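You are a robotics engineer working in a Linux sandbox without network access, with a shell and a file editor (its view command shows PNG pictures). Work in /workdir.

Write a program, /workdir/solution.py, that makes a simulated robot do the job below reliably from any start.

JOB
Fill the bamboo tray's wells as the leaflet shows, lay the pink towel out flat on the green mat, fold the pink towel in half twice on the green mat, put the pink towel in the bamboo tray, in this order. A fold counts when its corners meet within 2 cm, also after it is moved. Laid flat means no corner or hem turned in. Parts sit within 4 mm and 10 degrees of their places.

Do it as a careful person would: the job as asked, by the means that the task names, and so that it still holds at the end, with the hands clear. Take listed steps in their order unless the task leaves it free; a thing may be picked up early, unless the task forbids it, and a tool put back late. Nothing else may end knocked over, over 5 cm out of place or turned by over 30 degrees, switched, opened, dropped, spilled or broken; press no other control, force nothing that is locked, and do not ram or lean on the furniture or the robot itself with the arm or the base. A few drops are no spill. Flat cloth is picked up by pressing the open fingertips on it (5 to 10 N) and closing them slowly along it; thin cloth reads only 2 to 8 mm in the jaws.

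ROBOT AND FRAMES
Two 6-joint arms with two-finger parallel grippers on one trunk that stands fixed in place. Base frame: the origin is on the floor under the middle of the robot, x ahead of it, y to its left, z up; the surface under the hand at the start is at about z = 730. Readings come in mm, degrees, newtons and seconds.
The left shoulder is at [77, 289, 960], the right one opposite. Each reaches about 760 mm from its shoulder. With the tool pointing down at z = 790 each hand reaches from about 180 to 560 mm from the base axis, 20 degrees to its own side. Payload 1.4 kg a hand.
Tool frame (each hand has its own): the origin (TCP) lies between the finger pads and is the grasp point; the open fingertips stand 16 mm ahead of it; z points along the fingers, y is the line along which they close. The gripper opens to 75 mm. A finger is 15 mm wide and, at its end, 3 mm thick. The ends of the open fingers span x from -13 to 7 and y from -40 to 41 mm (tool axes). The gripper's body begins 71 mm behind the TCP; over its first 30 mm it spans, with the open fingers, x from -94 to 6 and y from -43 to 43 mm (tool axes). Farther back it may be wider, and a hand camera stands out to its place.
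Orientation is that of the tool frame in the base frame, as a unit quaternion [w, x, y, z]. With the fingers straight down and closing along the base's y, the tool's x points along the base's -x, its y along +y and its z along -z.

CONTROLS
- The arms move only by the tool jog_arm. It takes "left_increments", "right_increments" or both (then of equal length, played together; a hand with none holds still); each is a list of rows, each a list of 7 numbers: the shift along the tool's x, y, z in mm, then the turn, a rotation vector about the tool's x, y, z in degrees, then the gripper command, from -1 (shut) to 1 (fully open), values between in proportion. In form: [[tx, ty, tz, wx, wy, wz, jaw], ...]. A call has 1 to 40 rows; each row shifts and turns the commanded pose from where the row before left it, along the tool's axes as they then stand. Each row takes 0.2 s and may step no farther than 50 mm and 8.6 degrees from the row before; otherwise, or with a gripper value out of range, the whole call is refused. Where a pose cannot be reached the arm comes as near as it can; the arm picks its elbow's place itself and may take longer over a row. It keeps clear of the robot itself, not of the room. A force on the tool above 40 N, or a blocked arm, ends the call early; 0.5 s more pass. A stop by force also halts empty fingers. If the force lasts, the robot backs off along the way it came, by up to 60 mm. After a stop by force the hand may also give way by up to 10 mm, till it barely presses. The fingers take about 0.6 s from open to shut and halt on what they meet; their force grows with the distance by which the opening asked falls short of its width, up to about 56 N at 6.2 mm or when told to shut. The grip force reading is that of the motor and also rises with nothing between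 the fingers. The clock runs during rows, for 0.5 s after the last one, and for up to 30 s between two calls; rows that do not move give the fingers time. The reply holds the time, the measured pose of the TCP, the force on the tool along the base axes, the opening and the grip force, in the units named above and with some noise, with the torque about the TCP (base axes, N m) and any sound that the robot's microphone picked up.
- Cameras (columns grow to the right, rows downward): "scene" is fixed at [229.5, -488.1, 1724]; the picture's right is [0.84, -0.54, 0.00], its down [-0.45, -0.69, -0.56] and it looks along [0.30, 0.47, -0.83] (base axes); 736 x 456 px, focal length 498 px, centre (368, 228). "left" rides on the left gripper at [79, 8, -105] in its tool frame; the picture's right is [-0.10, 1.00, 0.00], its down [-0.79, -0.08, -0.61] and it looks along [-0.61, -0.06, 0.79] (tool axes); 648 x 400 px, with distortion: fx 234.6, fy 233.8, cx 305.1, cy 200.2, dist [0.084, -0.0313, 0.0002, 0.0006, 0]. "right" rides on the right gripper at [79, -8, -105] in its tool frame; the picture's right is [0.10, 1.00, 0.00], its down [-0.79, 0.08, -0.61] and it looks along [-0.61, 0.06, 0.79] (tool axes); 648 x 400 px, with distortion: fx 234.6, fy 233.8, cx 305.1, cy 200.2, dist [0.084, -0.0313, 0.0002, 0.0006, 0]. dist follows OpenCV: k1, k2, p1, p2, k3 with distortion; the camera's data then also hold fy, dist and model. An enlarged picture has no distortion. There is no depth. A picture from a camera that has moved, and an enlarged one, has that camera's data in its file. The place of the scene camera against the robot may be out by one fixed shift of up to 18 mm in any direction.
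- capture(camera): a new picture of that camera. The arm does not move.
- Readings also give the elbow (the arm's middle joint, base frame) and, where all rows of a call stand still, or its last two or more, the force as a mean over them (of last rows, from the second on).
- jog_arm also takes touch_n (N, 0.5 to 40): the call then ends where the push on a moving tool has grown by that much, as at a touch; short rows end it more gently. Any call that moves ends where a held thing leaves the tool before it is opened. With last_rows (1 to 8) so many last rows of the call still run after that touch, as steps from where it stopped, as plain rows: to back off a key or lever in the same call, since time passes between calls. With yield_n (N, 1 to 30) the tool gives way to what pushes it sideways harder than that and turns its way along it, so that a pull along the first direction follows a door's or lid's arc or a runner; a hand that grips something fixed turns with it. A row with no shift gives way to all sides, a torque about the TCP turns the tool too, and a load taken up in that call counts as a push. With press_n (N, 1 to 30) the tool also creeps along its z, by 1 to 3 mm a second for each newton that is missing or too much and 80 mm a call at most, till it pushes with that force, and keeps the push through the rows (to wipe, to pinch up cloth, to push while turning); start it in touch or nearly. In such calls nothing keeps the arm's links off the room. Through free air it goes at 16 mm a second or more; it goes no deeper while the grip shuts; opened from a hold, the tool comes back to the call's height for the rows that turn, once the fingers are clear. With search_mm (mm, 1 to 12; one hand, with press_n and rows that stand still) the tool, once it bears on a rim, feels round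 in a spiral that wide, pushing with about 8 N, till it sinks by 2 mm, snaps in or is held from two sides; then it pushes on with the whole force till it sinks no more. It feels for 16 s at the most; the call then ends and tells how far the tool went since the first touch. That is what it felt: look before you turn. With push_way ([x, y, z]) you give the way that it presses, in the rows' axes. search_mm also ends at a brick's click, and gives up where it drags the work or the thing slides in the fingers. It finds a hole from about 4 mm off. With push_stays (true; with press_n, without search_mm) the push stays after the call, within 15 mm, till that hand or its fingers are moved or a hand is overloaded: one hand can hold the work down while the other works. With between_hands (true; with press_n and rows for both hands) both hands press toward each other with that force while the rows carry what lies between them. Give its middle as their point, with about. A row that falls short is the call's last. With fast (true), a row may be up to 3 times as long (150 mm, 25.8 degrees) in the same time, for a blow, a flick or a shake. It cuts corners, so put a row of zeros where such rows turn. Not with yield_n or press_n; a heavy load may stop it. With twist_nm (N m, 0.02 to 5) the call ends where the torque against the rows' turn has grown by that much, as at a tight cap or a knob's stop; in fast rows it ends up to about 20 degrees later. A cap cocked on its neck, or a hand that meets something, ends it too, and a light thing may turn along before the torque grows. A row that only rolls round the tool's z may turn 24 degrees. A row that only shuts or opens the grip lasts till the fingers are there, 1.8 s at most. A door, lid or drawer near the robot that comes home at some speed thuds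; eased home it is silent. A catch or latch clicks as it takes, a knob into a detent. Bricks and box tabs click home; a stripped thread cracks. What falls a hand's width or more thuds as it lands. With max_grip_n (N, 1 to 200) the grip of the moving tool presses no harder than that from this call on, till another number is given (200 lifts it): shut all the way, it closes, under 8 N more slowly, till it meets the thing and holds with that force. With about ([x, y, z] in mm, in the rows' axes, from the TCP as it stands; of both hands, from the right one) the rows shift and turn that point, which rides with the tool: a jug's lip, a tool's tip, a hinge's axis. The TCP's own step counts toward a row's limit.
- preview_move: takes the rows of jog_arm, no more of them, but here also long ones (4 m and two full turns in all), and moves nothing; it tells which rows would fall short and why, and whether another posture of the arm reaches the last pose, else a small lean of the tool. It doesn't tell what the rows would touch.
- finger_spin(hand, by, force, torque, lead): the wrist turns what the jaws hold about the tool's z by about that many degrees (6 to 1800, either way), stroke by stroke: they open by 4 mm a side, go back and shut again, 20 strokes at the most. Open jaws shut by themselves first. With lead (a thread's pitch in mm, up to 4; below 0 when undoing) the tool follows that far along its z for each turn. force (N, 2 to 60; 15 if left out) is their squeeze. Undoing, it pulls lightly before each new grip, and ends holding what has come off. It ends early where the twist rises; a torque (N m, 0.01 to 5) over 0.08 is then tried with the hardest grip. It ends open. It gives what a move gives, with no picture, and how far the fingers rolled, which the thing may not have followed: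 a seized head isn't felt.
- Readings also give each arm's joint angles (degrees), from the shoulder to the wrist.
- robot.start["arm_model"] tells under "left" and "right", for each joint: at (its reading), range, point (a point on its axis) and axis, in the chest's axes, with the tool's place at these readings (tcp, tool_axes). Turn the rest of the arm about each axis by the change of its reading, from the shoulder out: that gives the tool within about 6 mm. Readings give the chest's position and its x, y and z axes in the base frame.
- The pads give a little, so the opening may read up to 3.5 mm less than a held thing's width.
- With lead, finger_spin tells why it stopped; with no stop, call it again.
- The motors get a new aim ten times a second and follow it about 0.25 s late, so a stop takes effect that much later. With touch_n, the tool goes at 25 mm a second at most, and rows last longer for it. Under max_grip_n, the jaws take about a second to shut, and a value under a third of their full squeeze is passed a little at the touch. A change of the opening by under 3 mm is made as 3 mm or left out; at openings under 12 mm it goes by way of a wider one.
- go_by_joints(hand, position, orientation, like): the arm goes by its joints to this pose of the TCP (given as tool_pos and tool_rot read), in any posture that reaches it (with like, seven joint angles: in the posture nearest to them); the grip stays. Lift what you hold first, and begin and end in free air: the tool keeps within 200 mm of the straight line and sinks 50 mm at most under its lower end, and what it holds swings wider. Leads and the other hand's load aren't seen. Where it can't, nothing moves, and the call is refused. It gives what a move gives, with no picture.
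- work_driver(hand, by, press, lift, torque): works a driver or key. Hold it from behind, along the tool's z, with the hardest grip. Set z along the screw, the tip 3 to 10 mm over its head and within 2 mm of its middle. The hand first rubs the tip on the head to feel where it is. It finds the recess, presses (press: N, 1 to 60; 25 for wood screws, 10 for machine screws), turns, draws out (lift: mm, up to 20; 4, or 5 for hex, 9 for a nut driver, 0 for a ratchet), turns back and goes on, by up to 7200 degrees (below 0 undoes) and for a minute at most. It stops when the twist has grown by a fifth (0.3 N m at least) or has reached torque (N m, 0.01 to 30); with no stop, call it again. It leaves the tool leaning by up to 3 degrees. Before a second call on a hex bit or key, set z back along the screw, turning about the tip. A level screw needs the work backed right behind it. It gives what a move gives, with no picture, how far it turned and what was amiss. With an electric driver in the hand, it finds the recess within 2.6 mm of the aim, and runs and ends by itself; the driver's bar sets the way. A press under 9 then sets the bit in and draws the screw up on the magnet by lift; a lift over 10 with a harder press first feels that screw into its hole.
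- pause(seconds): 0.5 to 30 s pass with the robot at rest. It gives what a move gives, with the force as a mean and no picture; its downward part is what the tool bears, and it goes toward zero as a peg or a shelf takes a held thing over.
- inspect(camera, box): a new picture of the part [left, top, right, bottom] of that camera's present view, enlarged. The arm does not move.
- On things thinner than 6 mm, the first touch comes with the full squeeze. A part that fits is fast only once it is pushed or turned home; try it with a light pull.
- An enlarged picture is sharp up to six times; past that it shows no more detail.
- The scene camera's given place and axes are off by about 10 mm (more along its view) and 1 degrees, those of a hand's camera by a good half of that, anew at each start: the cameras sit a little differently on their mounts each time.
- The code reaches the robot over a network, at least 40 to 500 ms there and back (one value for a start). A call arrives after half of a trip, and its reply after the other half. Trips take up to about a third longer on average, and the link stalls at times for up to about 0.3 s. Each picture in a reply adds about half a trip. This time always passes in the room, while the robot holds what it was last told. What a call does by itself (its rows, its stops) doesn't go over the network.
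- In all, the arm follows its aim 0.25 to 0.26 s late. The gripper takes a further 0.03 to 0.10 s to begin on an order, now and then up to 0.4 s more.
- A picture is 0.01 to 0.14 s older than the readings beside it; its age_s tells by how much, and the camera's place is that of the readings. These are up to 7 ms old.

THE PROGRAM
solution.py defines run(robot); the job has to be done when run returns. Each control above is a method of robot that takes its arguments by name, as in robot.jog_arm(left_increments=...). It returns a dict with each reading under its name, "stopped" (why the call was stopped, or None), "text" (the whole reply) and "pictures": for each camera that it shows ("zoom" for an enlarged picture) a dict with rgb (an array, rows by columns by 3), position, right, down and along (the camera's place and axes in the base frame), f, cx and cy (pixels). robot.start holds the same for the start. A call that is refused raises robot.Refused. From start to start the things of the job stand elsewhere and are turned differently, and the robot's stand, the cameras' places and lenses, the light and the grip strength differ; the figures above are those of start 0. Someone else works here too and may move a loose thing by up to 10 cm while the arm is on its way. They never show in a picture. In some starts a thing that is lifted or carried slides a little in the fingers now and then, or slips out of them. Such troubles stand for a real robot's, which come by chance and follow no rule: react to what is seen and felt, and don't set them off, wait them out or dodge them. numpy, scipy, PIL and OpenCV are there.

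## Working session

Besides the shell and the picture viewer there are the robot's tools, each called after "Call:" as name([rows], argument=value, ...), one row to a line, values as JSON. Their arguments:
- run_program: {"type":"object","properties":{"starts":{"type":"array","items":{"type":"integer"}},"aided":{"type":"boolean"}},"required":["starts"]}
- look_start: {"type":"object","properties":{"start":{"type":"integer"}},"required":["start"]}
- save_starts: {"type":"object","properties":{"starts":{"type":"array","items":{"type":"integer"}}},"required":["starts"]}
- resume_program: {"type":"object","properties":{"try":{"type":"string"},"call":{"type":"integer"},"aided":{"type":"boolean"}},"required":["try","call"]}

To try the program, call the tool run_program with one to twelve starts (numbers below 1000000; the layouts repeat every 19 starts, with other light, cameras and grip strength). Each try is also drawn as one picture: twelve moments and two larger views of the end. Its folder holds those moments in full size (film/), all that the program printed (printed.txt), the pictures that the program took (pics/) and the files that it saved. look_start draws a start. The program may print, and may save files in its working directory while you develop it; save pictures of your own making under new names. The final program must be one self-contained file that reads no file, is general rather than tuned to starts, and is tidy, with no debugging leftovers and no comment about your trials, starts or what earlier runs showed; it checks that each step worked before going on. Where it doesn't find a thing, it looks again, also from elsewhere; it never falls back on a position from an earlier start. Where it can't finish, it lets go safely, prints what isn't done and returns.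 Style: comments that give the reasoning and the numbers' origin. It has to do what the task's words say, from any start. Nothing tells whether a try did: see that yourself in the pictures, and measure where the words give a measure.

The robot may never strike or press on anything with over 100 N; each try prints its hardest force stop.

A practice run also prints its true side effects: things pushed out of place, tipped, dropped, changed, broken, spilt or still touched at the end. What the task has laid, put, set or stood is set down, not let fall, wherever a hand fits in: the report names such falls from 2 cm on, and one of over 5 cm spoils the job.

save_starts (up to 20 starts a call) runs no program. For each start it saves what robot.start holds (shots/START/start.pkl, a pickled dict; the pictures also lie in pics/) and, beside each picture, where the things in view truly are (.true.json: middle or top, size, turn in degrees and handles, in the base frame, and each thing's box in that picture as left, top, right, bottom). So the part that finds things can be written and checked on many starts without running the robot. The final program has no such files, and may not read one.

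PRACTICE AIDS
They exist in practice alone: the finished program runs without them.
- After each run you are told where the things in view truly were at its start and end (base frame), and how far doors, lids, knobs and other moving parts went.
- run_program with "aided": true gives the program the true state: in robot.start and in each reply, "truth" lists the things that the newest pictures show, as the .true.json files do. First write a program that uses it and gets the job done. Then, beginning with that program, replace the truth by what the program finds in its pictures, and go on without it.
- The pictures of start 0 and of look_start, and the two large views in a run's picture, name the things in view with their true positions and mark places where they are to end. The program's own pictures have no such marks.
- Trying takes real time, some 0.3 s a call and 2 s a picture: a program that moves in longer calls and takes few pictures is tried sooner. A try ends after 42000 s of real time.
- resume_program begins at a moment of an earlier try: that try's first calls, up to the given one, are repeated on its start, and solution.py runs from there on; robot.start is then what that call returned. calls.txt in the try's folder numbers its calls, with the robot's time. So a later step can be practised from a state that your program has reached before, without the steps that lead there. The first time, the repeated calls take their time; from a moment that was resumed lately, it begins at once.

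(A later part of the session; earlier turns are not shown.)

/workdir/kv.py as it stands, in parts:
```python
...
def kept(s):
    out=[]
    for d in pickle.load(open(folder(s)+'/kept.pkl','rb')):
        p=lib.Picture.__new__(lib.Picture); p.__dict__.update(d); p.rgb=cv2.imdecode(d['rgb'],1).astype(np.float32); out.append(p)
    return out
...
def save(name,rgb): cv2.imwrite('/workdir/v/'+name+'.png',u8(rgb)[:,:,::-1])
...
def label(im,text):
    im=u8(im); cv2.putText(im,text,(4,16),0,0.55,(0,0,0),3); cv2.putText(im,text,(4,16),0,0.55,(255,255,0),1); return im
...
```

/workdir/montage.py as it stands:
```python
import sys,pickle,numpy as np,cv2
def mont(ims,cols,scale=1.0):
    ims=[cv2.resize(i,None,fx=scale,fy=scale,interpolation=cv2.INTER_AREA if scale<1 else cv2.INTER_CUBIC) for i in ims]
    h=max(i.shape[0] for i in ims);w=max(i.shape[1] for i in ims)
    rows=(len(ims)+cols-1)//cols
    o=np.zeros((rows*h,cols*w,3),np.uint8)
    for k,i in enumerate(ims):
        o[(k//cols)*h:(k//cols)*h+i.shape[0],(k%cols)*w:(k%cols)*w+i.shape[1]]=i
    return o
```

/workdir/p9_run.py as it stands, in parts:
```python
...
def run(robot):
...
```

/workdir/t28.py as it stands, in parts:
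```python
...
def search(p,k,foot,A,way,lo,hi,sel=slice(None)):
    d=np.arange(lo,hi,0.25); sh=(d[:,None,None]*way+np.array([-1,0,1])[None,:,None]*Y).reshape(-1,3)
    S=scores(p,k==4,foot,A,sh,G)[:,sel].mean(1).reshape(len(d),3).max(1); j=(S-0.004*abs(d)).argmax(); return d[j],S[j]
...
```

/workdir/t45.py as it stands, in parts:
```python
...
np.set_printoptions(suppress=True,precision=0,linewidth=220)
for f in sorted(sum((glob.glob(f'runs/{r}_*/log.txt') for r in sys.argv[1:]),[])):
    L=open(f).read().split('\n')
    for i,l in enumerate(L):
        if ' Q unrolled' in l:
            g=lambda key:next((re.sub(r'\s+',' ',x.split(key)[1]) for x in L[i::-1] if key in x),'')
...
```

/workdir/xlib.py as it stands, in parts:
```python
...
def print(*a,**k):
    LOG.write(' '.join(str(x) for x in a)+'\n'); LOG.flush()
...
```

Call:
run_program(starts=[19,20,21,22,23,26,27,30,31,32,33,36], aided=true)

```text
start 19: the program ran to its end; ended at 646 s after 376 calls; force stops 0; side effects: none; picture: runs/095_start19/film.png
truly, at the start (base frame, mm): base coat bottle middle [485.0, -305.0, 772.0], turned -90.0 degrees; colour coat bottle middle [420.0, -255.0, 772.0], turned -90.0 degrees; gloss coat bottle middle [355.0, -205.0, 772.0], turned -90.0 degrees; nail oil bottle middle [490.0, -205.0, 772.0], turned -90.0 degrees; sanding block middle [350.0, -303.0, 772.0], turned -90.0 degrees; pink towel middle [453.0, 241.0, 753.0], its own corners [[498.0, 336.0, 733.0], [398.0, 247.0, 733.0], [350.0, 171.0, 733.0], [616.0, 284.0, 733.0]], 30% lying open; green mat top [560.0, 65.0, 730.0], turned 90.0 degrees; bamboo tray top [424.0, -255.0, 735.0], turned -90.0 degrees; swatch stick middle [524.0, -468.0, 748.0], turned 89.0 degrees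; swatch stick middle [558.0, -468.0, 748.0], turned 90.0 degrees; bamboo tray middle [450.0, -255.0, 743.0], turned -90.0 degrees; swatch stick middle [592.0, -468.0, 748.0], turned 91.0 degrees
truly, at the end (base frame, mm): base coat bottle middle [587.0, -177.0, 775.0], turned -90.0 degrees; colour coat bottle middle [585.0, -217.0, 775.0], turned -87.0 degrees; gloss coat bottle middle [585.0, -257.0, 775.0], turned -90.0 degrees; nail oil bottle middle [586.0, -297.0, 775.0], turned -85.0 degrees; sanding block middle [587.0, -335.0, 775.0], turned -90.0 degrees; pink towel middle [424.0, -245.0, 748.0], its own corners [[531.0, -185.0, 740.0], [533.0, -189.0, 747.0], [519.0, -191.0, 757.0], [520.0, -190.0, 738.0]], 25% lying open; green mat top [560.0, 65.0, 730.0], turned 90.0 degrees; bamboo tray top [424.0, -255.0, 735.0], turned -90.0 degrees; swatch stick middle [524.0, -468.0, 748.0], turned 89.0 degrees; bamboo tray middle [450.0, -255.0, 743.0], turned -90.0 degrees; swatch stick middle [558.0, -468.0, 748.0], turned 90.0 degrees; swatch stick middle [592.0, -468.0, 748.0], turned 91.0 degrees; stick rest middle [610.0, -470.0, 737.0], turned -90.0 degrees; swatch stick middle [629.0, -468.0, 748.0], turned 89.0 degrees
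The job is done.

start 20: the program ran to its end; ended at 697 s after 379 calls; force stops 0; side effects: none; picture: runs/095_start20/film.png
truly, at the start (base frame, mm): base coat bottle middle [385.0, -205.0, 772.0], turned -90.0 degrees; colour coat bottle middle [320.0, -155.0, 772.0], turned -90.0 degrees; gloss coat bottle middle [255.0, -105.0, 772.0], turned -90.0 degrees; nail oil bottle middle [390.0, -105.0, 772.0], turned -90.0 degrees; sanding block middle [250.0, -203.0, 772.0], turned -90.0 degrees; pink towel middle [406.0, 389.0, 754.0], its own corners [[463.0, 478.0, 733.0], [352.0, 400.0, 733.0], [303.0, 321.0, 733.0], [552.0, 417.0, 733.0]], 27% lying open; green mat top [460.0, 165.0, 730.0], turned 90.0 degrees; bamboo tray top [324.0, -155.0, 735.0], turned -90.0 degrees; swatch stick middle [424.0, -368.0, 748.0], turned 89.0 degrees; swatch stick middle [458.0, -368.0, 748.0], turned 90.0 degrees; swatch stick middle [492.0, -368.0, 748.0], turned 91.0 degrees; stick rest middle [510.0, -370.0, 737.0], turned -90.0 degrees; swatch stick middle [529.0, -368.0, 748.0], turned 89.0 degrees; fan stand middle [475.0, -585.0, 762.0], turned -90.0 degrees; bamboo tray middle [350.0, -155.0, 743.0], turned -90.0 degrees; swatch stick middle [563.0, -368.0, 748.0], turned 90.0 degrees
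truly, at the end (base frame, mm): base coat bottle middle [485.0, -78.0, 775.0], turned -89.0 degrees; colour coat bottle middle [485.0, -118.0, 775.0], turned -90.0 degrees; gloss coat bottle middle [486.0, -158.0, 775.0], turned -90.0 degrees; nail oil bottle middle [485.0, -198.0, 775.0], turned -90.0 degrees; sanding block middle [486.0, -236.0, 775.0], turned -90.0 degrees; pink towel middle [318.0, -153.0, 748.0], its own corners [[426.0, -93.0, 738.0], [428.0, -96.0, 747.0], [418.0, -103.0, 756.0], [412.0, -93.0, 738.0]], 26% lying open; green mat top [460.0, 165.0, 730.0], turned 90.0 degrees; bamboo tray top [323.0, -156.0, 735.0], turned -90.0 degrees; swatch stick middle [424.0, -368.0, 748.0], turned 89.0 degrees; swatch stick middle [458.0, -368.0, 748.0], turned 90.0 degrees; swatch stick middle [492.0, -368.0, 748.0], turned 91.0 degrees; stick rest middle [510.0, -370.0, 737.0], turned -90.0 degrees; swatch stick middle [529.0, -368.0, 748.0], turned 89.0 degrees; bamboo tray middle [350.0, -156.0, 743.0], turned -90.0 degrees; fan stand middle [475.0, -585.0, 762.0], turned -90.0 degrees; swatch stick middle [563.0, -368.0, 748.0], turned 90.0 degrees
The job is done.

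start 21: the program ran to its end; ended at 948 s after 444 calls; force stops 0; side effects: none; picture: runs/095_start21/film.png
truly, at the start (base frame, mm): base coat bottle middle [435.0, -405.0, 772.0], turned -90.0 degrees; colour coat bottle middle [370.0, -355.0, 772.0], turned -90.0 degrees; gloss coat bottle middle [305.0, -305.0, 772.0], turned -90.0 degrees; nail oil bottle middle [440.0, -305.0, 772.0], turned -90.0 degrees; sanding block middle [300.0, -403.0, 772.0], turned -90.0 degrees; pink towel middle [510.0, 143.0, 754.0], its own corners [[581.0, 228.0, 733.0], [466.0, 157.0, 733.0], [403.0, 98.0, 735.0], [661.0, 161.0, 738.0]], 28% lying open; green mat top [510.0, -35.0, 730.0], turned 90.0 degrees; bamboo tray top [373.0, -355.0, 735.0], turned -90.0 degrees; bamboo tray middle [400.0, -355.0, 743.0], turned -90.0 degrees; swatch stick middle [474.0, -568.0, 748.0], turned 89.0 degrees; swatch stick middle [508.0, -568.0, 748.0], turned 90.0 degrees; swatch stick middle [541.0, -568.0, 748.0], turned 91.0 degrees; swatch stick middle [579.0, -568.0, 748.0], turned 89.0 degrees; stick rest middle [560.0, -570.0, 737.0], turned -90.0 degrees; swatch stick middle [613.0, -568.0, 748.0], turned 90.0 degrees; leaflet middle [699.0, -78.0, 863.0], turned -85.0 degrees
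truly, at the end (base frame, mm): base coat bottle middle [536.0, -277.0, 775.0], turned -90.0 degrees; colour coat bottle middle [537.0, -317.0, 775.0], turned -90.0 degrees; gloss coat bottle middle [537.0, -356.0, 775.0], turned -90.0 degrees; nail oil bottle middle [537.0, -398.0, 775.0], turned -90.0 degrees; sanding block middle [536.0, -434.0, 775.0], turned -90.0 degrees; pink towel middle [282.0, 115.0, 747.0], its own corners [[178.0, 47.0, 736.0], [292.0, 36.0, 754.0], [221.0, 198.0, 756.0], [176.0, 28.0, 730.0]], 24% lying open; green mat top [510.0, -35.0, 730.0], turned 90.0 degrees; bamboo tray top [374.0, -355.0, 735.0], turned -90.0 degrees; bamboo tray middle [400.0, -355.0, 743.0], turned -90.0 degrees; swatch stick middle [474.0, -568.0, 748.0], turned 89.0 degrees; swatch stick middle [508.0, -568.0, 748.0], turned 90.0 degrees; swatch stick middle [541.0, -568.0, 748.0], turned 91.0 degrees; stick rest middle [560.0, -570.0, 737.0], turned -90.0 degrees; swatch stick middle [579.0, -568.0, 748.0], turned 89.0 degrees
Not done: the towel is not folded and in the tray (the towel does not come to lie as it should).

start 22: the program ran to its end; ended at 196 s after 140 calls; force stops 0; side effects: none; picture: runs/095_start22/film.png
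truly, at the start (base frame, mm): base coat bottle middle [485.0, -405.0, 772.0], turned -90.0 degrees; colour coat bottle middle [420.0, -355.0, 772.0], turned -90.0 degrees; gloss coat bottle middle [355.0, -305.0, 772.0], turned -90.0 degrees; nail oil bottle middle [490.0, -305.0, 772.0], turned -90.0 degrees; sanding block middle [350.0, -403.0, 772.0], turned -90.0 degrees; pink towel middle [564.0, 188.0, 754.0], its own corners [[634.0, 271.0, 733.0], [517.0, 205.0, 734.0], [454.0, 159.0, 733.0], [714.0, 190.0, 733.0]], 27% lying open; green mat top [560.0, -35.0, 730.0], turned 90.0 degrees; bamboo tray top [423.0, -355.0, 735.0], turned -90.0 degrees; swatch stick middle [524.0, -568.0, 748.0], turned 89.0 degrees; bamboo tray middle [450.0, -355.0, 743.0], turned -90.0 degrees; swatch stick middle [558.0, -568.0, 748.0], turned 90.0 degrees; swatch stick middle [591.0, -568.0, 748.0], turned 91.0 degrees
truly, at the end (base frame, mm): base coat bottle middle [586.0, -278.0, 775.0], turned -90.0 degrees; colour coat bottle middle [552.0, -317.0, 763.0], turned -85.0 degrees; gloss coat bottle middle [355.0, -305.0, 772.0], turned -90.0 degrees; nail oil bottle middle [490.0, -305.0, 772.0], turned -90.0 degrees; sanding block middle [350.0, -403.0, 772.0], turned -90.0 degrees; pink towel middle [564.0, 188.0, 754.0], its own corners [[634.0, 271.0, 733.0], [517.0, 205.0, 734.0], [454.0, 159.0, 733.0], [714.0, 190.0, 733.0]], 27% lying open; green mat top [560.0, -35.0, 730.0], turned 90.0 degrees; bamboo tray top [423.0, -355.0, 735.0], turned -90.0 degrees; bamboo tray middle [450.0, -355.0, 743.0], turned -90.0 degrees; swatch stick middle [524.0, -568.0, 748.0], turned 89.0 degrees; swatch stick middle [558.0, -568.0, 748.0], turned 90.0 degrees; swatch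 stick middle [591.0, -568.0, 748.0], turned 91.0 degrees
Not done: the wells are not all filled, and the towel is not folded and in the tray (the colour coat does not go into its well).

start 23: the program ran to its end; ended at 601 s after 327 calls; force stops 0; side effects: none; picture: runs/095_start23/film.png
truly, at the start (base frame, mm): base coat bottle middle [378.0, -283.0, 772.0], turned -175.0 degrees; colour coat bottle middle [422.0, -214.0, 772.0], turned -175.0 degrees; gloss coat bottle middle [466.0, -145.0, 772.0], turned -175.0 degrees; nail oil bottle middle [478.0, -279.0, 772.0], turned -175.0 degrees; sanding block middle [368.0, -149.0, 772.0], turned -175.0 degrees; pink towel middle [493.0, 240.0, 751.0], its own corners [[572.0, 317.0, 733.0], [453.0, 256.0, 732.0], [382.0, 179.0, 733.0], [642.0, 247.0, 733.0]], 29% lying open; green mat top [510.0, 15.0, 730.0], turned 90.0 degrees; bamboo tray top [423.0, -218.0, 735.0], turned -175.0 degrees; swatch stick middle [474.0, -518.0, 748.0], turned 89.0 degrees; swatch stick middle [508.0, -518.0, 748.0], turned 90.0 degrees; bamboo tray middle [425.0, -244.0, 743.0], turned -175.0 degrees; swatch stick middle [541.0, -518.0, 748.0], turned 91.0 degrees; stick rest middle [560.0, -520.0, 737.0], turned -90.0 degrees; swatch stick middle [579.0, -518.0, 748.0], turned 89.0 degrees; swatch stick middle [613.0, -518.0, 748.0], turned 90.0 degrees; fan stand middle [525.0, -735.0, 762.0], turned -90.0 degrees
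truly, at the end (base frame, mm): base coat bottle middle [520.0, -379.0, 775.0], turned -178.0 degrees; colour coat bottle middle [479.0, -380.0, 775.0], turned -179.0 degrees; gloss coat bottle middle [440.0, -381.0, 775.0], turned -176.0 degrees; nail oil bottle middle [399.0, -382.0, 775.0], turned -179.0 degrees; sanding block middle [361.0, -383.0, 775.0], turned -179.0 degrees; pink towel middle [436.0, -221.0, 747.0], its own corners [[500.0, -328.0, 740.0], [500.0, -324.0, 747.0], [495.0, -320.0, 760.0], [494.0, -317.0, 738.0]], 26% lying open; green mat top [510.0, 15.0, 730.0], turned 90.0 degrees; bamboo tray top [437.0, -219.0, 735.0], turned -179.0 degrees; bamboo tray middle [438.0, -245.0, 743.0], turned -179.0 degrees; swatch stick middle [474.0, -518.0, 748.0], turned 89.0 degrees; swatch stick middle [508.0, -518.0, 748.0], turned 90.0 degrees; swatch stick middle [541.0, -518.0, 748.0], turned 91.0 degrees; stick rest middle [560.0, -520.0, 737.0], turned -90.0 degrees; swatch stick middle [579.0, -518.0, 748.0], turned 89.0 degrees; swatch stick middle [613.0, -518.0, 748.0], turned 90.0 degrees
The job is done.

start 26: the program ran to its end; ended at 550 s after 327 calls; force stops 0; side effects: none; picture: runs/095_start26/film.png
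truly, at the start (base frame, mm): base coat bottle middle [501.0, -246.0, 772.0], turned -76.0 degrees; colour coat bottle middle [426.0, -213.0, 772.0], turned -76.0 degrees; gloss coat bottle middle [351.0, -181.0, 772.0], turned -76.0 degrees; nail oil bottle middle [481.0, -148.0, 772.0], turned -76.0 degrees; sanding block middle [370.0, -277.0, 772.0], turned -76.0 degrees; pink towel middle [501.0, 299.0, 754.0], its own corners [[580.0, 365.0, 733.0], [453.0, 321.0, 733.0], [381.0, 274.0, 733.0], [647.0, 277.0, 737.0]], 26% lying open; green mat top [560.0, 65.0, 730.0], turned 90.0 degrees; bamboo tray top [429.0, -213.0, 735.0], turned -76.0 degrees; swatch stick middle [524.0, -468.0, 748.0], turned 89.0 degrees; swatch stick middle [558.0, -468.0, 748.0], turned 90.0 degrees; swatch stick middle [591.0, -468.0, 748.0], turned 91.0 degrees; bamboo tray middle [455.0, -206.0, 743.0], turned -76.0 degrees; stick rest middle [610.0, -470.0, 737.0], turned -90.0 degrees; swatch stick middle [629.0, -468.0, 748.0], turned 89.0 degrees
truly, at the end (base frame, mm): base coat bottle middle [567.0, -98.0, 775.0], turned -75.0 degrees; colour coat bottle middle [578.0, -136.0, 775.0], turned -76.0 degrees; gloss coat bottle middle [587.0, -175.0, 775.0], turned -76.0 degrees; nail oil bottle middle [597.0, -213.0, 775.0], turned -76.0 degrees; sanding block middle [607.0, -250.0, 775.0], turned -76.0 degrees; pink towel middle [430.0, -207.0, 747.0], its own corners [[521.0, -117.0, 743.0], [519.0, -129.0, 758.0], [509.0, -142.0, 758.0], [515.0, -122.0, 738.0]], 26% lying open; green mat top [560.0, 65.0, 730.0], turned 90.0 degrees; bamboo tray top [429.0, -213.0, 735.0], turned -76.0 degrees; swatch stick middle [524.0, -468.0, 748.0], turned 89.0 degrees;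 swatch stick middle [558.0, -468.0, 748.0], turned 90.0 degrees; bamboo tray middle [455.0, -206.0, 743.0], turned -76.0 degrees; swatch stick middle [591.0, -468.0, 748.0], turned 91.0 degrees; stick rest middle [610.0, -470.0, 737.0], turned -90.0 degrees; swatch stick middle [629.0, -468.0, 748.0], turned 89.0 degrees
The job is done.

start 27: the program ran to its end; ended at 541 s after 329 calls; force stops 0; side effects: none; picture: runs/095_start27/film.png
truly, at the start (base frame, mm): base coat bottle middle [435.0, -128.0, 772.0], turned 161.0 degrees; colour coat bottle middle [504.0, -82.0, 772.0], turned 161.0 degrees; gloss coat bottle middle [572.0, -37.0, 772.0], turned 161.0 degrees; nail oil bottle middle [528.0, -165.0, 772.0], turned 161.0 degrees; sanding block middle [481.0, -1.0, 772.0], turned 161.0 degrees; pink towel middle [535.0, 327.0, 752.0], its own corners [[610.0, 407.0, 733.0], [486.0, 353.0, 734.0], [418.0, 314.0, 733.0], [690.0, 313.0, 734.0]], 29% lying open; green mat top [560.0, 115.0, 730.0], turned 90.0 degrees; bamboo tray top [503.0, -86.0, 735.0], turned 161.0 degrees; swatch stick middle [524.0, -418.0, 748.0], turned 89.0 degrees; swatch stick middle [558.0, -418.0, 748.0], turned 90.0 degrees; swatch stick middle [592.0, -418.0, 748.0], turned 91.0 degrees; stick rest middle [610.0, -420.0, 737.0], turned -90.0 degrees; swatch stick middle [629.0, -418.0, 748.0], turned 89.0 degrees; bamboo tray middle [494.0, -111.0, 743.0], turned 161.0 degrees; fan stand middle [575.0, -635.0, 762.0], turned -90.0 degrees; swatch stick middle [663.0, -418.0, 748.0], turned 90.0 degrees
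truly, at the end (base frame, mm): base coat bottle middle [523.0, -266.0, 775.0], turned 161.0 degrees; colour coat bottle middle [486.0, -251.0, 775.0], turned 162.0 degrees; gloss coat bottle middle [449.0, -240.0, 775.0], turned 162.0 degrees; nail oil bottle middle [411.0, -226.0, 775.0], turned 161.0 degrees; sanding block middle [374.0, -214.0, 775.0], turned 161.0 degrees; pink towel middle [513.0, -87.0, 748.0], its own corners [[525.0, -211.0, 738.0], [517.0, -210.0, 750.0], [518.0, -197.0, 754.0], [529.0, -196.0, 738.0]], 27% lying open; green mat top [560.0, 115.0, 730.0], turned 90.0 degrees; bamboo tray top [503.0, -86.0, 735.0], turned 161.0 degrees; swatch stick middle [524.0, -418.0, 748.0], turned 89.0 degrees; swatch stick middle [558.0, -418.0, 748.0], turned 90.0 degrees; swatch stick middle [592.0, -418.0, 748.0], turned 91.0 degrees; bamboo tray middle [494.0, -111.0, 743.0], turned 161.0 degrees; stick rest middle [610.0, -420.0, 737.0], turned -90.0 degrees; swatch stick middle [629.0, -418.0, 748.0], turned 89.0 degrees
The job is done.

start 30: the program ran to its end; ended at 1055 s after 546 calls; force stops 0; side effects: none; picture: runs/095_start30/film.png
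truly, at the start (base frame, mm): base coat bottle middle [435.0, -255.0, 772.0], turned -90.0 degrees; colour coat bottle middle [370.0, -205.0, 772.0], turned -90.0 degrees; gloss coat bottle middle [305.0, -155.0, 772.0], turned -90.0 degrees; nail oil bottle middle [440.0, -155.0, 772.0], turned -90.0 degrees; sanding block middle [300.0, -253.0, 772.0], turned -90.0 degrees; pink towel middle [481.0, 290.0, 751.0], its own corners [[549.0, 379.0, 733.0], [456.0, 305.0, 733.0], [372.0, 226.0, 734.0], [632.0, 308.0, 739.0]], 30% lying open; green mat top [510.0, 115.0, 730.0], turned 90.0 degrees; bamboo tray top [373.0, -205.0, 735.0], turned -90.0 degrees; swatch stick middle [474.0, -418.0, 748.0], turned 89.0 degrees; swatch stick middle [508.0, -418.0, 748.0], turned 90.0 degrees; swatch stick middle [541.0, -418.0, 748.0], turned 91.0 degrees; bamboo tray middle [400.0, -205.0, 743.0], turned -90.0 degrees; stick rest middle [560.0, -420.0, 737.0], turned -90.0 degrees; swatch stick middle [579.0, -418.0, 748.0], turned 89.0 degrees; fan stand middle [525.0, -635.0, 762.0], turned -90.0 degrees; swatch stick middle [613.0, -418.0, 748.0], turned 90.0 degrees
truly, at the end (base frame, mm): base coat bottle middle [537.0, -127.0, 775.0], turned -90.0 degrees; colour coat bottle middle [537.0, -167.0, 775.0], turned -90.0 degrees; gloss coat bottle middle [537.0, -207.0, 775.0], turned -90.0 degrees; nail oil bottle middle [536.0, -247.0, 775.0], turned -90.0 degrees; sanding block middle [535.0, -286.0, 775.0], turned -90.0 degrees; pink towel middle [473.0, 129.0, 736.0], its own corners [[413.0, 331.0, 739.0], [445.0, -77.0, 740.0], [435.0, -79.0, 733.0], [416.0, 331.0, 733.0]], 48% lying open; green mat top [510.0, 115.0, 730.0], turned 90.0 degrees; bamboo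 tray top [374.0, -205.0, 735.0], turned -90.0 degrees; swatch stick middle [474.0, -418.0, 748.0], turned 89.0 degrees; swatch stick middle [508.0, -418.0, 748.0], turned 90.0 degrees; bamboo tray middle [400.0, -205.0, 743.0], turned -90.0 degrees; swatch stick middle [541.0, -418.0, 748.0], turned 91.0 degrees; stick rest middle [560.0, -420.0, 737.0], turned -90.0 degrees; swatch stick middle [579.0, -418.0, 748.0], turned 89.0 degrees; swatch stick middle [613.0, -418.0, 748.0], turned 90.0 degrees; fan stand middle [525.0, -635.0, 762.0], turned -90.0 degrees
Not done: the towel is not folded and in the tray (the towel does not come to lie as it should).

start 31: the program ran to its end; ended at 585 s after 317 calls; force stops 0; side effects: none; picture: runs/095_start31/film.png
truly, at the start (base frame, mm): base coat bottle middle [448.0, -383.0, 772.0], turned -88.0 degrees; colour coat bottle middle [381.0, -336.0, 772.0], turned -88.0 degrees; gloss coat bottle middle [314.0, -289.0, 772.0], turned -88.0 degrees; nail oil bottle middle [449.0, -283.0, 772.0], turned -88.0 degrees; sanding block middle [313.0, -387.0, 772.0], turned -88.0 degrees; pink towel middle [432.0, 149.0, 752.0], its own corners [[501.0, 236.0, 733.0], [386.0, 165.0, 733.0], [324.0, 108.0, 734.0], [585.0, 154.0, 733.0]], 28% lying open; green mat top [510.0, -35.0, 730.0], turned 90.0 degrees; bamboo tray top [385.0, -336.0, 735.0], turned -88.0 degrees; swatch stick middle [474.0, -568.0, 748.0], turned 89.0 degrees; bamboo tray middle [411.0, -335.0, 743.0], turned -88.0 degrees; swatch stick middle [508.0, -568.0, 748.0], turned 90.0 degrees; swatch stick middle [541.0, -568.0, 748.0], turned 91.0 degrees; stick rest middle [560.0, -570.0, 737.0], turned -90.0 degrees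; swatch stick middle [579.0, -568.0, 748.0], turned 89.0 degrees; swatch stick middle [613.0, -568.0, 748.0], turned 90.0 degrees
truly, at the end (base frame, mm): base coat bottle middle [544.0, -252.0, 775.0], turned -88.0 degrees; colour coat bottle middle [546.0, -291.0, 775.0], turned -88.0 degrees; gloss coat bottle middle [548.0, -331.0, 775.0], turned -88.0 degrees; nail oil bottle middle [550.0, -371.0, 775.0], turned -88.0 degrees; sanding block middle [550.0, -409.0, 775.0], turned -88.0 degrees; pink towel middle [387.0, -331.0, 747.0], its own corners [[489.0, -267.0, 740.0], [493.0, -271.0, 751.0], [480.0, -274.0, 756.0], [480.0, -269.0, 738.0]], 25% lying open; green mat top [510.0, -35.0, 730.0], turned 90.0 degrees; bamboo tray top [385.0, -336.0, 735.0], turned -88.0 degrees; bamboo tray middle [411.0, -335.0, 743.0], turned -88.0 degrees; swatch stick middle [474.0, -568.0, 748.0], turned 89.0 degrees; swatch stick middle [508.0, -568.0, 748.0], turned 90.0 degrees; swatch stick middle [541.0, -568.0, 748.0], turned 91.0 degrees; stick rest middle [560.0, -570.0, 737.0], turned -90.0 degrees; swatch stick middle [579.0, -568.0, 748.0], turned 89.0 degrees
The job is done.

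start 32: the program ran to its end; ended at 907 s after 433 calls; force stops 0; side effects: none; picture: runs/095_start32/film.png
truly, at the start (base frame, mm): base coat bottle middle [385.0, -305.0, 772.0], turned -90.0 degrees; colour coat bottle middle [320.0, -255.0, 772.0], turned -90.0 degrees; gloss coat bottle middle [255.0, -205.0, 772.0], turned -90.0 degrees; nail oil bottle middle [390.0, -205.0, 772.0], turned -90.0 degrees; sanding block middle [250.0, -303.0, 772.0], turned -90.0 degrees; pink towel middle [364.0, 247.0, 754.0], its own corners [[390.0, 349.0, 733.0], [308.0, 241.0, 733.0], [270.0, 169.0, 733.0], [502.0, 301.0, 733.0]], 26% lying open; green mat top [460.0, 65.0, 730.0], turned 90.0 degrees; bamboo tray top [323.0, -255.0, 735.0], turned -90.0 degrees; bamboo tray middle [350.0, -255.0, 743.0], turned -90.0 degrees; leaflet middle [680.0, -93.0, 863.0], turned -82.0 degrees; swatch stick middle [424.0, -468.0, 748.0], turned 89.0 degrees; swatch stick middle [458.0, -468.0, 748.0], turned 90.0 degrees; swatch stick middle [491.0, -468.0, 748.0], turned 91.0 degrees; swatch stick middle [529.0, -468.0, 748.0], turned 89.0 degrees; stick rest middle [510.0, -470.0, 737.0], turned -90.0 degrees; swatch stick middle [563.0, -468.0, 748.0], turned 90.0 degrees
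truly, at the end (base frame, mm): base coat bottle middle [487.0, -178.0, 775.0], turned -90.0 degrees; colour coat bottle middle [485.0, -218.0, 775.0], turned -90.0 degrees; gloss coat bottle middle [485.0, -258.0, 775.0], turned -91.0 degrees; nail oil bottle middle [486.0, -298.0, 775.0], turned -90.0 degrees; sanding block middle [486.0, -336.0, 775.0], turned -90.0 degrees; pink towel middle [324.0, -254.0, 748.0], its own corners [[437.0, -197.0, 740.0], [431.0, -199.0, 753.0], [421.0, -201.0, 761.0], [425.0, -206.0, 738.0]], 26% lying open; green mat top [460.0, 65.0, 730.0], turned 90.0 degrees; bamboo tray top [324.0, -255.0, 735.0], turned -90.0 degrees; swatch stick middle [424.0, -468.0, 748.0], turned 89.0 degrees; bamboo tray middle [350.0, -255.0, 743.0], turned -90.0 degrees; swatch stick middle [458.0, -468.0, 748.0], turned 90.0 degrees; swatch stick middle [491.0, -468.0, 748.0], turned 91.0 degrees; stick rest middle [510.0, -470.0, 737.0], turned -90.0 degrees; swatch stick middle [529.0, -468.0, 748.0], turned 89.0 degrees; swatch stick middle [563.0, -468.0, 748.0], turned 90.0 degrees; swatch stick middle [596.0, -468.0, 748.0], turned 91.0 degrees
The job is done.

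start 33: the program ran to its end; ended at 572 s after 349 calls; force stops 0; side effects: none; picture: runs/095_start33/film.png
truly, at the start (base frame, mm): base coat bottle middle [435.0, -205.0, 772.0], turned -90.0 degrees; colour coat bottle middle [370.0, -155.0, 772.0], turned -90.0 degrees; gloss coat bottle middle [305.0, -105.0, 772.0], turned -90.0 degrees; nail oil bottle middle [440.0, -105.0, 772.0], turned -90.0 degrees; sanding block middle [300.0, -203.0, 772.0], turned -90.0 degrees; pink towel middle [470.0, 363.0, 754.0], its own corners [[526.0, 454.0, 733.0], [417.0, 374.0, 733.0], [367.0, 295.0, 733.0], [621.0, 391.0, 733.0]], 28% lying open; green mat top [510.0, 165.0, 730.0], turned 90.0 degrees; bamboo tray top [374.0, -155.0, 735.0], turned -90.0 degrees; bamboo tray middle [400.0, -155.0, 743.0], turned -90.0 degrees; leaflet middle [709.0, 50.0, 863.0], turned -84.0 degrees; swatch stick middle [474.0, -368.0, 748.0], turned 89.0 degrees; swatch stick middle [508.0, -368.0, 748.0], turned 90.0 degrees
truly, at the end (base frame, mm): base coat bottle middle [537.0, -77.0, 775.0], turned -90.0 degrees; colour coat bottle middle [537.0, -117.0, 775.0], turned -90.0 degrees; gloss coat bottle middle [536.0, -157.0, 775.0], turned -87.0 degrees; nail oil bottle middle [536.0, -197.0, 775.0], turned -89.0 degrees; sanding block middle [536.0, -234.0, 775.0], turned -90.0 degrees; pink towel middle [382.0, -147.0, 748.0], its own corners [[488.0, -88.0, 743.0], [488.0, -87.0, 751.0], [471.0, -89.0, 756.0], [487.0, -94.0, 738.0]], 25% lying open; green mat top [510.0, 165.0, 730.0], turned 90.0 degrees; bamboo tray top [374.0, -155.0, 735.0], turned -90.0 degrees; swatch stick middle [474.0, -368.0, 748.0], turned 89.0 degrees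; swatch stick middle [508.0, -368.0, 748.0], turned 90.0 degrees; swatch stick middle [542.0, -368.0, 748.0], turned 91.0 degrees; bamboo tray middle [400.0, -155.0, 743.0], turned -90.0 degrees; stick rest middle [560.0, -370.0, 737.0], turned -90.0 degrees; swatch stick middle [579.0, -368.0, 748.0], turned 89.0 degrees; fan stand middle [525.0, -585.0, 762.0], turned -90.0 degrees; swatch stick middle [613.0, -368.0, 748.0], turned 90.0 degrees
The job is done.

start 36: the program ran to its end; ended at 610 s after 354 calls; force stops 0; side effects: none; picture: runs/095_start36/film.png
truly, at the start (base frame, mm): base coat bottle middle [485.0, -355.0, 772.0], turned -90.0 degrees; colour coat bottle middle [420.0, -305.0, 772.0], turned -90.0 degrees; gloss coat bottle middle [355.0, -255.0, 772.0], turned -90.0 degrees; nail oil bottle middle [490.0, -255.0, 772.0], turned -90.0 degrees; sanding block middle [350.0, -353.0, 772.0], turned -90.0 degrees; pink towel middle [507.0, 227.0, 752.0], its own corners [[587.0, 304.0, 733.0], [468.0, 242.0, 732.0], [396.0, 168.0, 733.0], [655.0, 241.0, 733.0]], 28% lying open; green mat top [560.0, 15.0, 730.0], turned 90.0 degrees; bamboo tray top [423.0, -305.0, 735.0], turned -90.0 degrees; swatch stick middle [524.0, -518.0, 748.0], turned 89.0 degrees; bamboo tray middle [450.0, -305.0, 743.0], turned -90.0 degrees; swatch stick middle [558.0, -518.0, 748.0], turned 90.0 degrees
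truly, at the end (base frame, mm): base coat bottle middle [587.0, -228.0, 775.0], turned -90.0 degrees; colour coat bottle middle [585.0, -268.0, 775.0], turned -90.0 degrees; gloss coat bottle middle [587.0, -307.0, 775.0], turned -90.0 degrees; nail oil bottle middle [585.0, -346.0, 775.0], turned -90.0 degrees; sanding block middle [585.0, -385.0, 775.0], turned -90.0 degrees; pink towel middle [422.0, -301.0, 749.0], its own corners [[521.0, -232.0, 741.0], [525.0, -242.0, 747.0], [515.0, -249.0, 758.0], [526.0, -249.0, 738.0]], 25% lying open; green mat top [560.0, 15.0, 730.0], turned 90.0 degrees; bamboo tray top [424.0, -305.0, 735.0], turned -90.0 degrees; bamboo tray middle [450.0, -305.0, 743.0], turned -90.0 degrees; swatch stick middle [524.0, -518.0, 748.0], turned 89.0 degrees; swatch stick middle [558.0, -518.0, 748.0], turned 90.0 degrees; swatch stick middle [591.0, -518.0, 748.0], turned 91.0 degrees
The job is done.
```

```bash
cd /workdir; cat > qs.py <<'E'
"""qs.py run...: one line per fold attempt"""
import re,glob,sys
for f in sorted(sum((glob.glob(f'runs/{r}_*/log.txt') for r in sys.argv[1:]),[])):
    L=open(f).read().split('\n'); out=f.split('/')[1][2:].replace('start','')
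    for l in L:
        t=l.split(' ',2)[-1]
        q=lambda:' '.join(f'{a},{b}' for a,b,c in re.findall(r'\((-?\d+), (-?\d+), (-?\d+)\)',t)[1:])+' m'+t.split('max ')[1]
        if t.startswith('VAR'): out+=' '+t[4:].replace('skew ','k')
        elif t.startswith('PAIR'): pass
        elif t.startswith('TOW '): out+=' T'
        elif t.startswith('SPAN laid'): out+=' S'
        elif t.startswith('LEAN'): out+=' |F'
        elif t.startswith('F1'): out+=' '+','.join(t.split()[1:])
        elif t.startswith('W '): out+=' w'+t.split()[1]
        elif t.startswith('Q unrolled'): out+=' |U '+q()
        elif t.startswith('Q before'): out+=' |B '+q()
        elif t.startswith('Q free'): out+=' |T '+q()
        elif t.startswith('TROUBLE'): out+=' !'
    print(out)
E
python qs.py 095; grep -h 'real time' runs/095_*/log.txt | awk '{print $NF}' | tr '\n' ' '
```

```text
5_19 k0 T S S |F -1,-11 2,-5 w8.6 |U -1,-10 3,-3 -11,1 m15 |B -3,-10 1,-5 -16,-3 m17 w11.0 |T 11,-5 13,-1 -1,1 m14
5_20 k0 T S |F -3,11 0,-8 w6.8 |U 0,-7 0,-2 -10,6 m16 |B 0,-7 0,-2 -14,4 m17 w11.8 |T -14,0 2,3 -8,10 m16
5_21 k5 T S |F 0,-9 4,-6 w4.0 |U 0,-9 -186,-27 -33,0 m188 T T T T T T T T
5_22 k5
5_23 k5 T S |F 4,-11 10,-2 w6.4 |U 4,-10 -1,-7 -7,-4 m13 |B 3,-11 -4,-10 -11,-7 m15 w11.7 |T 11,-6 7,-6 3,-1 m13
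5_26 k0 T S |F -8,17 6,-7 w5.9 |U 6,-8 -9,14 -1,1 m27 |B 5,-8 -15,9 -2,0 m26 w10.8 |T 7,-3 2,8 -11,18 m28
5_27 k0 T S |F 3,-7 7,-6 w8.1 |U 2,-7 -11,6 1,2 m18 |B 2,-8 -15,2 1,1 m21 w12.9 |T -15,1 2,8 -11,11 m18
5_30 k5 T S S |F 3,-11 8,-7 S S S S S T S S
5_31 k0 T S |F -2,-8 5,-6 w7.9 |U -2,-8 -13,3 3,2 m16 |B -4,-7 -17,-1 0,0 m17 w11.2 |T 9,-2 13,2 0,5 m13
5_32 k5 T T S |F -8,13 4,-6 w6.2 |U 4,-6 -3,-5 -10,6 m18 |B 3,-8 -5,-6 -17,2 m22 w10.6 |T 12,-9 6,-7 -4,-5 m16
5_33 k0 T S |F -2,-11 4,-8 w7.2 |U -1,-10 2,-4 -13,0 m15 |B -3,-10 0,-6 -17,-3 m17 w13.2 |T 1,-6 1,-7 -16,-4 m17
5_36 k0 T S S |F 0,-16 2,-12 w6.8 |U 0,-14 -6,-11 -14,1 m21 |B 0,-15 -6,-12 -21,-5 m23 w11.0 |T -5,-17 -1,-7 -11,0 m18
1306.9 1455.2 1819.7 206.1 1145.2 1160.0 1152.5 2725.6 1208.7 1637.8 1229.6 1347.5 
```

```bash
cd /workdir && ./lg 095_start30 'SHEET|TOWEL seen' 230 | cut -d' ' -f1,3- | sed 's/\[\[.*\]\]//' | paste - - | cut -c1-230| sed -n '3,7p'; echo; ./lg 095_start21 'AIM|PINCH left|END| W |SHEET 2' 170 | sed -n '/AIM/,/SHEET/p'; ./lg 095_start26 'AIM|PINCH left|END| W |SHEET 2' 170 | sed -n '/AIM/,/SHEET/p'; echo; ./lg 095_start22 'plan|HELD|follow|seated|sight|top ' 170 | sed -n '/colour/,$p' | head -40
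```

```text
#249 SHEET 0 area 113 L [396. 401.] W [267. 277.] gaps [13.  7.  0.  5.] wav 14.5 mid [422. 141.] dir 91	#249 TOWEL seen  0.98 top 754.0 sides [365, 243, 401, 278] [493, 429]
#282 SHEET 0 area 114 L [413. 397.] W [282. 279.] gaps [1. 9. 2. 7.] wav 5.5 mid [416. 155.] dir 91	#282 TOWEL seen  0.99 top 742.0 sides [417, 274, 396, 274] [493, 486]
#314 SHEET 1 area 57 L [405. 393.] W [133. 141.] gaps [6. 1. 1. 1.] wav 13.5 mid [365. 148.] dir 90	#314 TOWEL seen  0.5 top 749.0 sides [411, 11, 416, 12] [419, 408]
#343 SHEET 0 area 58 L [416. 415.] W [140. 137.] gaps [ 3.  0.  1. 17.] wav 14.6 mid [496. 150.] dir 92	#343 TOWEL seen  0.51 top 750.0 sides [412, 7, 415, 6] [417, 410]
#373 SHEET 0 area 58 L [399. 417.] W [141. 135.] gaps [ 8.  1. 13.  3.] wav 15.9 mid [319. 151.] dir 93	#373 TOWEL seen  0.5 top 751.0 sides [381, 18, 379, 10] [388, 372]

#258 508s AIM [-1.3 -5.8] 3.4
#264 518s PINCH left pressed [-2.2  1.4  6.1] w 54.0  c2[-46. -29.   3.] c1[-51. -25.   6.]
#268 529s PINCH left shut [-5.5  0.3  6.6] w 6.4  c2[-43. -14.   7.] c1[-41. -24.   5.]
#271 538s END seen-guess [3.2 9. ] swing 3.8 true-seen [array([-0.,  9.]), array([-0., -0.])]
#272 540s W 4.0 [-1.5  0.2 -0.8]
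#287 568s SHEET 2 area 33 L [245. 221.] W [154. 137.] gaps [27.  6.  1.  3.] wav 18.3 mid [343. 220.] dir 81
#260 416s AIM [-2.7 -4.5] 2.8
#265 424s PINCH left pressed [-0.1 -0.6  3.6] w 53.5  c2[-39. -29.   3.] c1[-56. -20.   3.]
#267 426s PINCH left shut [-3.   5.9  3.5] w 6.6  c2[-29. -26.   6.] c1[-45. -25.  11.]
#270 434s END seen-guess [ 3.9 -6.2] swing 3.2 true-seen [array([-4., 13.]), array([1., 5.])]
#272 437s W 5.9 [ 0.4 -0.7  0.2]
#287 458s SHEET 2 area 32 L [219. 210.] W [139. 157.] gaps [11.  3.  6. 15.] wav 12.9 mid [374. 257.] dir 85

#53 68s plan colour coat right 0.2 15.0 0
#55 70s sight colour coat [ 0. -2.  0.] 0.4 [56 59 41]
#56 70s top [ 0.1  1.3 74. ] -134.8 0.64407164
#60 76s follow [1. 0. 0.] 0.0 0.5
#60 76s HELD gripped w 15.6 [11.2  0.  60.7] F [-1.6, 1.0, 1.0] true centre-model [-0.  -0.3  0. ] tilt 0
#62 78s follow [-0. -0. -1.] 0.0 0.6
#66 83s follow [-0. -0. -1.] 5.8 0.3
#66 83s HELD hover w 14.8 [ 2.5  0.6 43.8] F [-6.3, 0.7, -1.1] true centre-model [24.1 -0.9 18.3] tilt 27
#72 93s HELD pressed 0 w 14.8 [-0.4 -4.3  3.2] F [0.3, -0.1, 1.9]
#73 96s HELD pressed 0 w 14.8 [-0.6 -0.5 -5.4] F [-0.4, 0.3, 2.4]
#78 100s seated? [-6.7 -7.   0. ] 0.17505899
#82 108s plan colour coat right 0.2 15.0 0
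#84 112s sight colour coat [18.  8.  0.] 0.4 [38 49 71]
#85 112s top [ -9.6 -10.4  74. ] -134.7 0.45364666
#91 120s follow [1. 0. 0.] -2.5 0.3
#91 120s HELD gripped w 0.0 [12.8  0.  61.9] F [-0.1, 0.4, -0.9] true centre-model [-12.5   9.2  12.7] tilt 66
#98 132s plan colour coat right 0.2 15.0 0
#100 136s sight colour coat [18.  8.  0.] 0.4 [39 51 70]
#101 136s top [ -8.3 -10.2  74. ] -134.7 0.43428957
#106 142s follow [1. 0. 0.] 0.0 0.3
#106 142s HELD gripped w 0.0 [15.7 -0.  60.8] F [-3.5, 0.6, 0.3] true centre-model [-11.2   8.7  12.4] tilt 66
#113 154s plan colour coat right 0.2 15.0 0
#115 158s sight colour coat [18.  8.  0.] 0.4 [37 50 69]
#116 158s top [ -9.5 -10.5  74. ] -134.7 0.46712822
#122 166s follow [1. 0. 0.] -5.2 0.3
#122 166s HELD gripped w 0.0 [15.8 -0.  62.2] F [-1.8, -0.7, 0.9] true centre-model [-12.2   9.   12.7] tilt 66
#129 177s plan colour coat right 0.2 15.0 0
#131 182s sight colour coat [18. 10.  0.] 0.4 [37 50 68]
#132 182s top [ -8.9 -10.8  74. ] -134.7 0.4558938
#136 188s follow [1. 0. 0.] -0.5 0.3
#136 188s HELD gripped w 0.0 [15.4 -0.  60.6] F [-4.7, -0.5, -0.7] true centre-model [-11.8   8.9  12.6] tilt 66
```

```bash
cd /workdir && ./lg 095_start22 '^#(6[0-9]|7[0-4]) .*jog' 190; python kv.py 095_start22 | tr ' ' '\n' | grep -E '#(6[0-9]|7[0-9])$' | tr '\n' ' '; python - <<'E'
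import kv,cv2
from montage import mont
K=kv.kept('095_start22'); ims=[kv.label(cv2.resize(p.rgb,(330,int(330*p.rgb.shape[0]/p.rgb.shape[1])),interpolation=cv2.INTER_AREA),f'{p.tag} {p.n}') for p in K if 59<p.n<86 and p.tag in('held','close')]
K=kv.kept('093_start0'); h=[p for p in K if p.tag=='held'][3:6]
ims+=[kv.label(cv2.resize(p.rgb,(330,int(330*p.rgb.shape[0]/p.rgb.shape[1])),interpolation=cv2.INTER_AREA),f'93 {p.tag} {p.n}') for p in h]
kv.save('a',mont(ims,4))
E
```

```text
#61 78s   jog 6  r [416.7, -357.1, 822.5] F[0.3, 0.1, -2.7] w15.6 g21.4 
#63 81s   jog 9  r [535.7, -318.4, 842.6] F[-4.7, 0.0, -1.5] w14.8 g22.3 
#64 83s   jog 8  r [582.7, -318.7, 842.9] F[-6.3, 0.7, -1.1] w14.8 g21.7 
#67 86s   jog 6  r [585.1, -317.6, 828.1] F[0.7, -0.7, 0.2] w14.8 g22.5 
#68 87s   jog 4  r [577.8, -317.0, 821.1] F[2.2, -1.0, 0.4] w14.8 g21.6 
#70 89s   jog 4  r [582.1, -316.1, 822.4] F[-2.3, -0.3, 0.4] w14.8 g21.7 
#71 90s   jog 5  r [581.4, -315.8, 814.9] F[-0.4, 0.5, 0.8] w14.8 g22.0 
#72 93s   jog 10 {'press_n': 3, 'push_way': [0.254, 0.0, 0.967]} r [578.3, -315.7, 802.7] F[0.3, -0.1, 1.9] w14.8 g21.3 
#73 96s   jog 10 {'press_n': 3, 'push_way': [0.242, -0.002, 0.97]} r [581.4, -315.3, 794.1] F[-0.4, 0.3, 2.4] w14.8 g21.4 
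#74 97s   jog 2  r [580.9, -315.1, 793.0] F[-4.9, -0.9, 0.9] w23.9 g0.0 
24:held#60 25:held#62 26:look#65 27:held#66 28:look#69 29:look#77 30:close#78 
```

View /workdir/v/a.png

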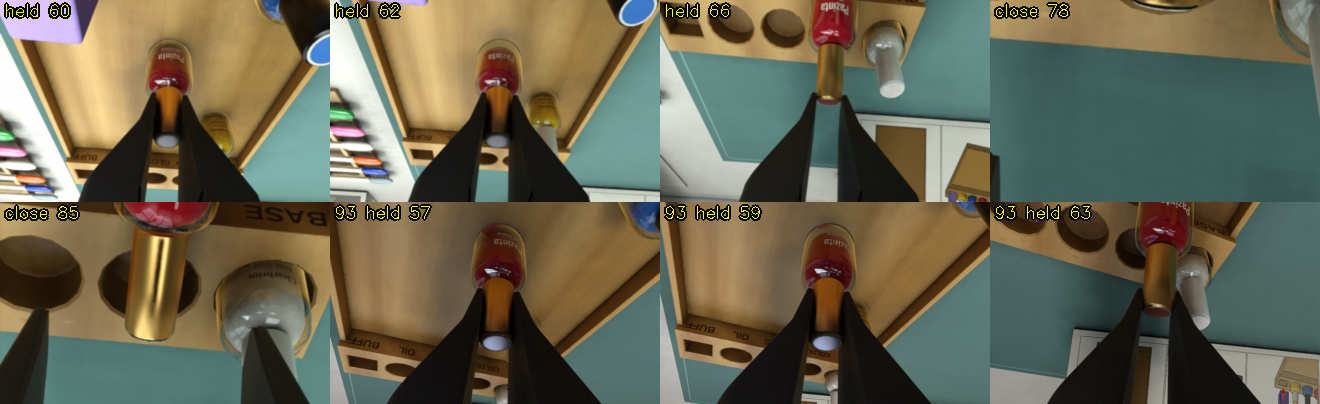

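```bash
cd /workdir && python - <<'E'
import glob,re
n=0
for f in sorted(glob.glob('runs/*/log.txt')):
    L=open(f).read().split('\n'); part=''
    for i,l in enumerate(L):
        if ' plan ' in l: part=l.split(' plan ')[1][:10]
        if 'HELD gripped' in l: n+=1
        m=re.search(r'follow \[-0\. -0\. -1\.\] (-?[\d.]+) ([\d.]+)',l)
        if m and (abs(float(m[1]))>4.4 or float(m[2])<0.36) and int(f[5:8])>=43:
            nxt=next((x for x in L[i:i+9] if 'HELD hover' in x),'')
            print(f[5:-8],part,l.split()[0],m[1],m[2],'|',nxt.split()[0] if nxt else '',re.sub(r'\[.*F \[.*?\]','',nxt.split('hover')[-1]).replace('true centre-model',''))
print(n)
E
./lg 095_start23 'plan |pressed|seated|sight' 130 | grep -v PINCH | cut -d' ' -f1,3- | head -40
```

```text
073_start0 base coat  #34 15.0 0.8 | #38  w 15.1   [0.1 1.2 0.4] tilt 1
073_start0 sanding bl #162 5.5 1.2 | #162  w 16.9   [1.7 0.2 0.2] tilt 2
082_start8 nail oil r #124 -4.5 0.7 | #124  w 15.6   [-1.1  0.1  3.4] tilt 1
093_start0 colour coa #63 -5.0 0.3 | #63  w 15.3   [14.5 -0.9 11.6] tilt 22
093_start0 colour coa #74 3.8 0.3 |  
093_start2 base coat  #33 -5.2 0.4 | #37  w 15.7   [-0.8  0.2  3.6] tilt 0
093_start5 colour coa #62 13.8 0.7 | #66  w 15.0   [ 0.9 -0.1 -0.7] tilt 0
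093_start5 colour coa #66 11.8 0.7 | #66  w 15.0   [ 0.9 -0.1 -0.7] tilt 0
093_start5 gloss coat #115 6.5 0.8 | #115  w 15.3   [ 1.4 -0.5 -1.6] tilt 1
093_start6 colour coa #60 16.2 0.9 | #64  w 15.4   [-0.9  0.2 -0.1] tilt 1
094_start7 gloss coat #105 11.0 0.4 | #105  w 15.2   [ 5.4  1.4 11.3] tilt 1
094_start7 gloss coat #117 13.8 0.7 | #117  w 15.2   [-0.3  1.2 -1.1] tilt 0
095_start19 colour coa #60 16.5 0.6 | #64  w 15.1   [ 2.1  0.9 -2.4] tilt 1
095_start22 colour coa #66 5.8 0.3 | #66  w 14.8   [24.1 -0.9 18.3] tilt 27
304
#24 plan base coat right -9.0 5.0 0
#26 sight base coat [ 0. -4.  0.] 0.7 [ 6 98 66]
#45 HELD pressed 0 w 15.4 [ 0.4 -0.1  2.4] F [-1.9, 1.6, 0.4]
#46 HELD pressed 0 w 15.4 [ 0.2  0.4 -1. ] F [-1.7, -0.3, 4.8]
#51 seated? [ 0.5 -0.5  0. ] 0.73568606
#53 plan colour coat right -9.0 5.0 0
#55 sight colour coat [0. 4. 0.] 0.4 [ 6 77 69]
#74 HELD pressed 0 w 15.6 [0.8 0.8 2.1] F [-0.7, 0.4, 0.5]
#75 HELD pressed 0 w 15.6 [ 0.2  1.1 -0.7] F [2.5, 0.3, 4.2]
#80 seated? [0.1 0.1 0. ] 0.8999021
#82 plan gloss coat right -9.1 5.0 0
#84 sight gloss coat [-2.  2.  0.] 0.5 [26 59 14]
#103 HELD pressed 0 w 15.6 [-0.2  0.   2.2] F [0.5, -0.7, 1.1]
#104 HELD pressed 0 w 15.6 [ 0.3 -0.4 -1.7] F [0.6, 0.0, 5.3]
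#109 seated? [-0.9  1.   0. ] 1.241627
#111 plan nail oil right -9.0 5.0 0
#113 sight nail oil [0. 0. 0.] 0.6 [16 60 15]
#132 HELD pressed 0 w 15.8 [0.  0.2 4.9] F [0.2, 0.1, 0.6]
#133 HELD pressed 0 w 15.8 [ 0.4  0.4 -1.7] F [1.2, 0.3, 6.6]
#138 seated? [0.1 0.7 0. ] 0.91326636
#140 plan sanding block right 5.9 5.0 0.0
#142 sight sanding block [0. 0. 0.] 0.7 [44 69  2]
#161 HELD pressed 0 w 17.4 [ 0.6 -1.7 16.3] F [1.9, 0.1, 5.9]
#162 HELD pressed search w 17.4 [-1.6  1.  -1.5] F [0.3, 0.6, 2.1]
#167 seated? [ 1.3 -0.4  0. ] 0.6693896
```

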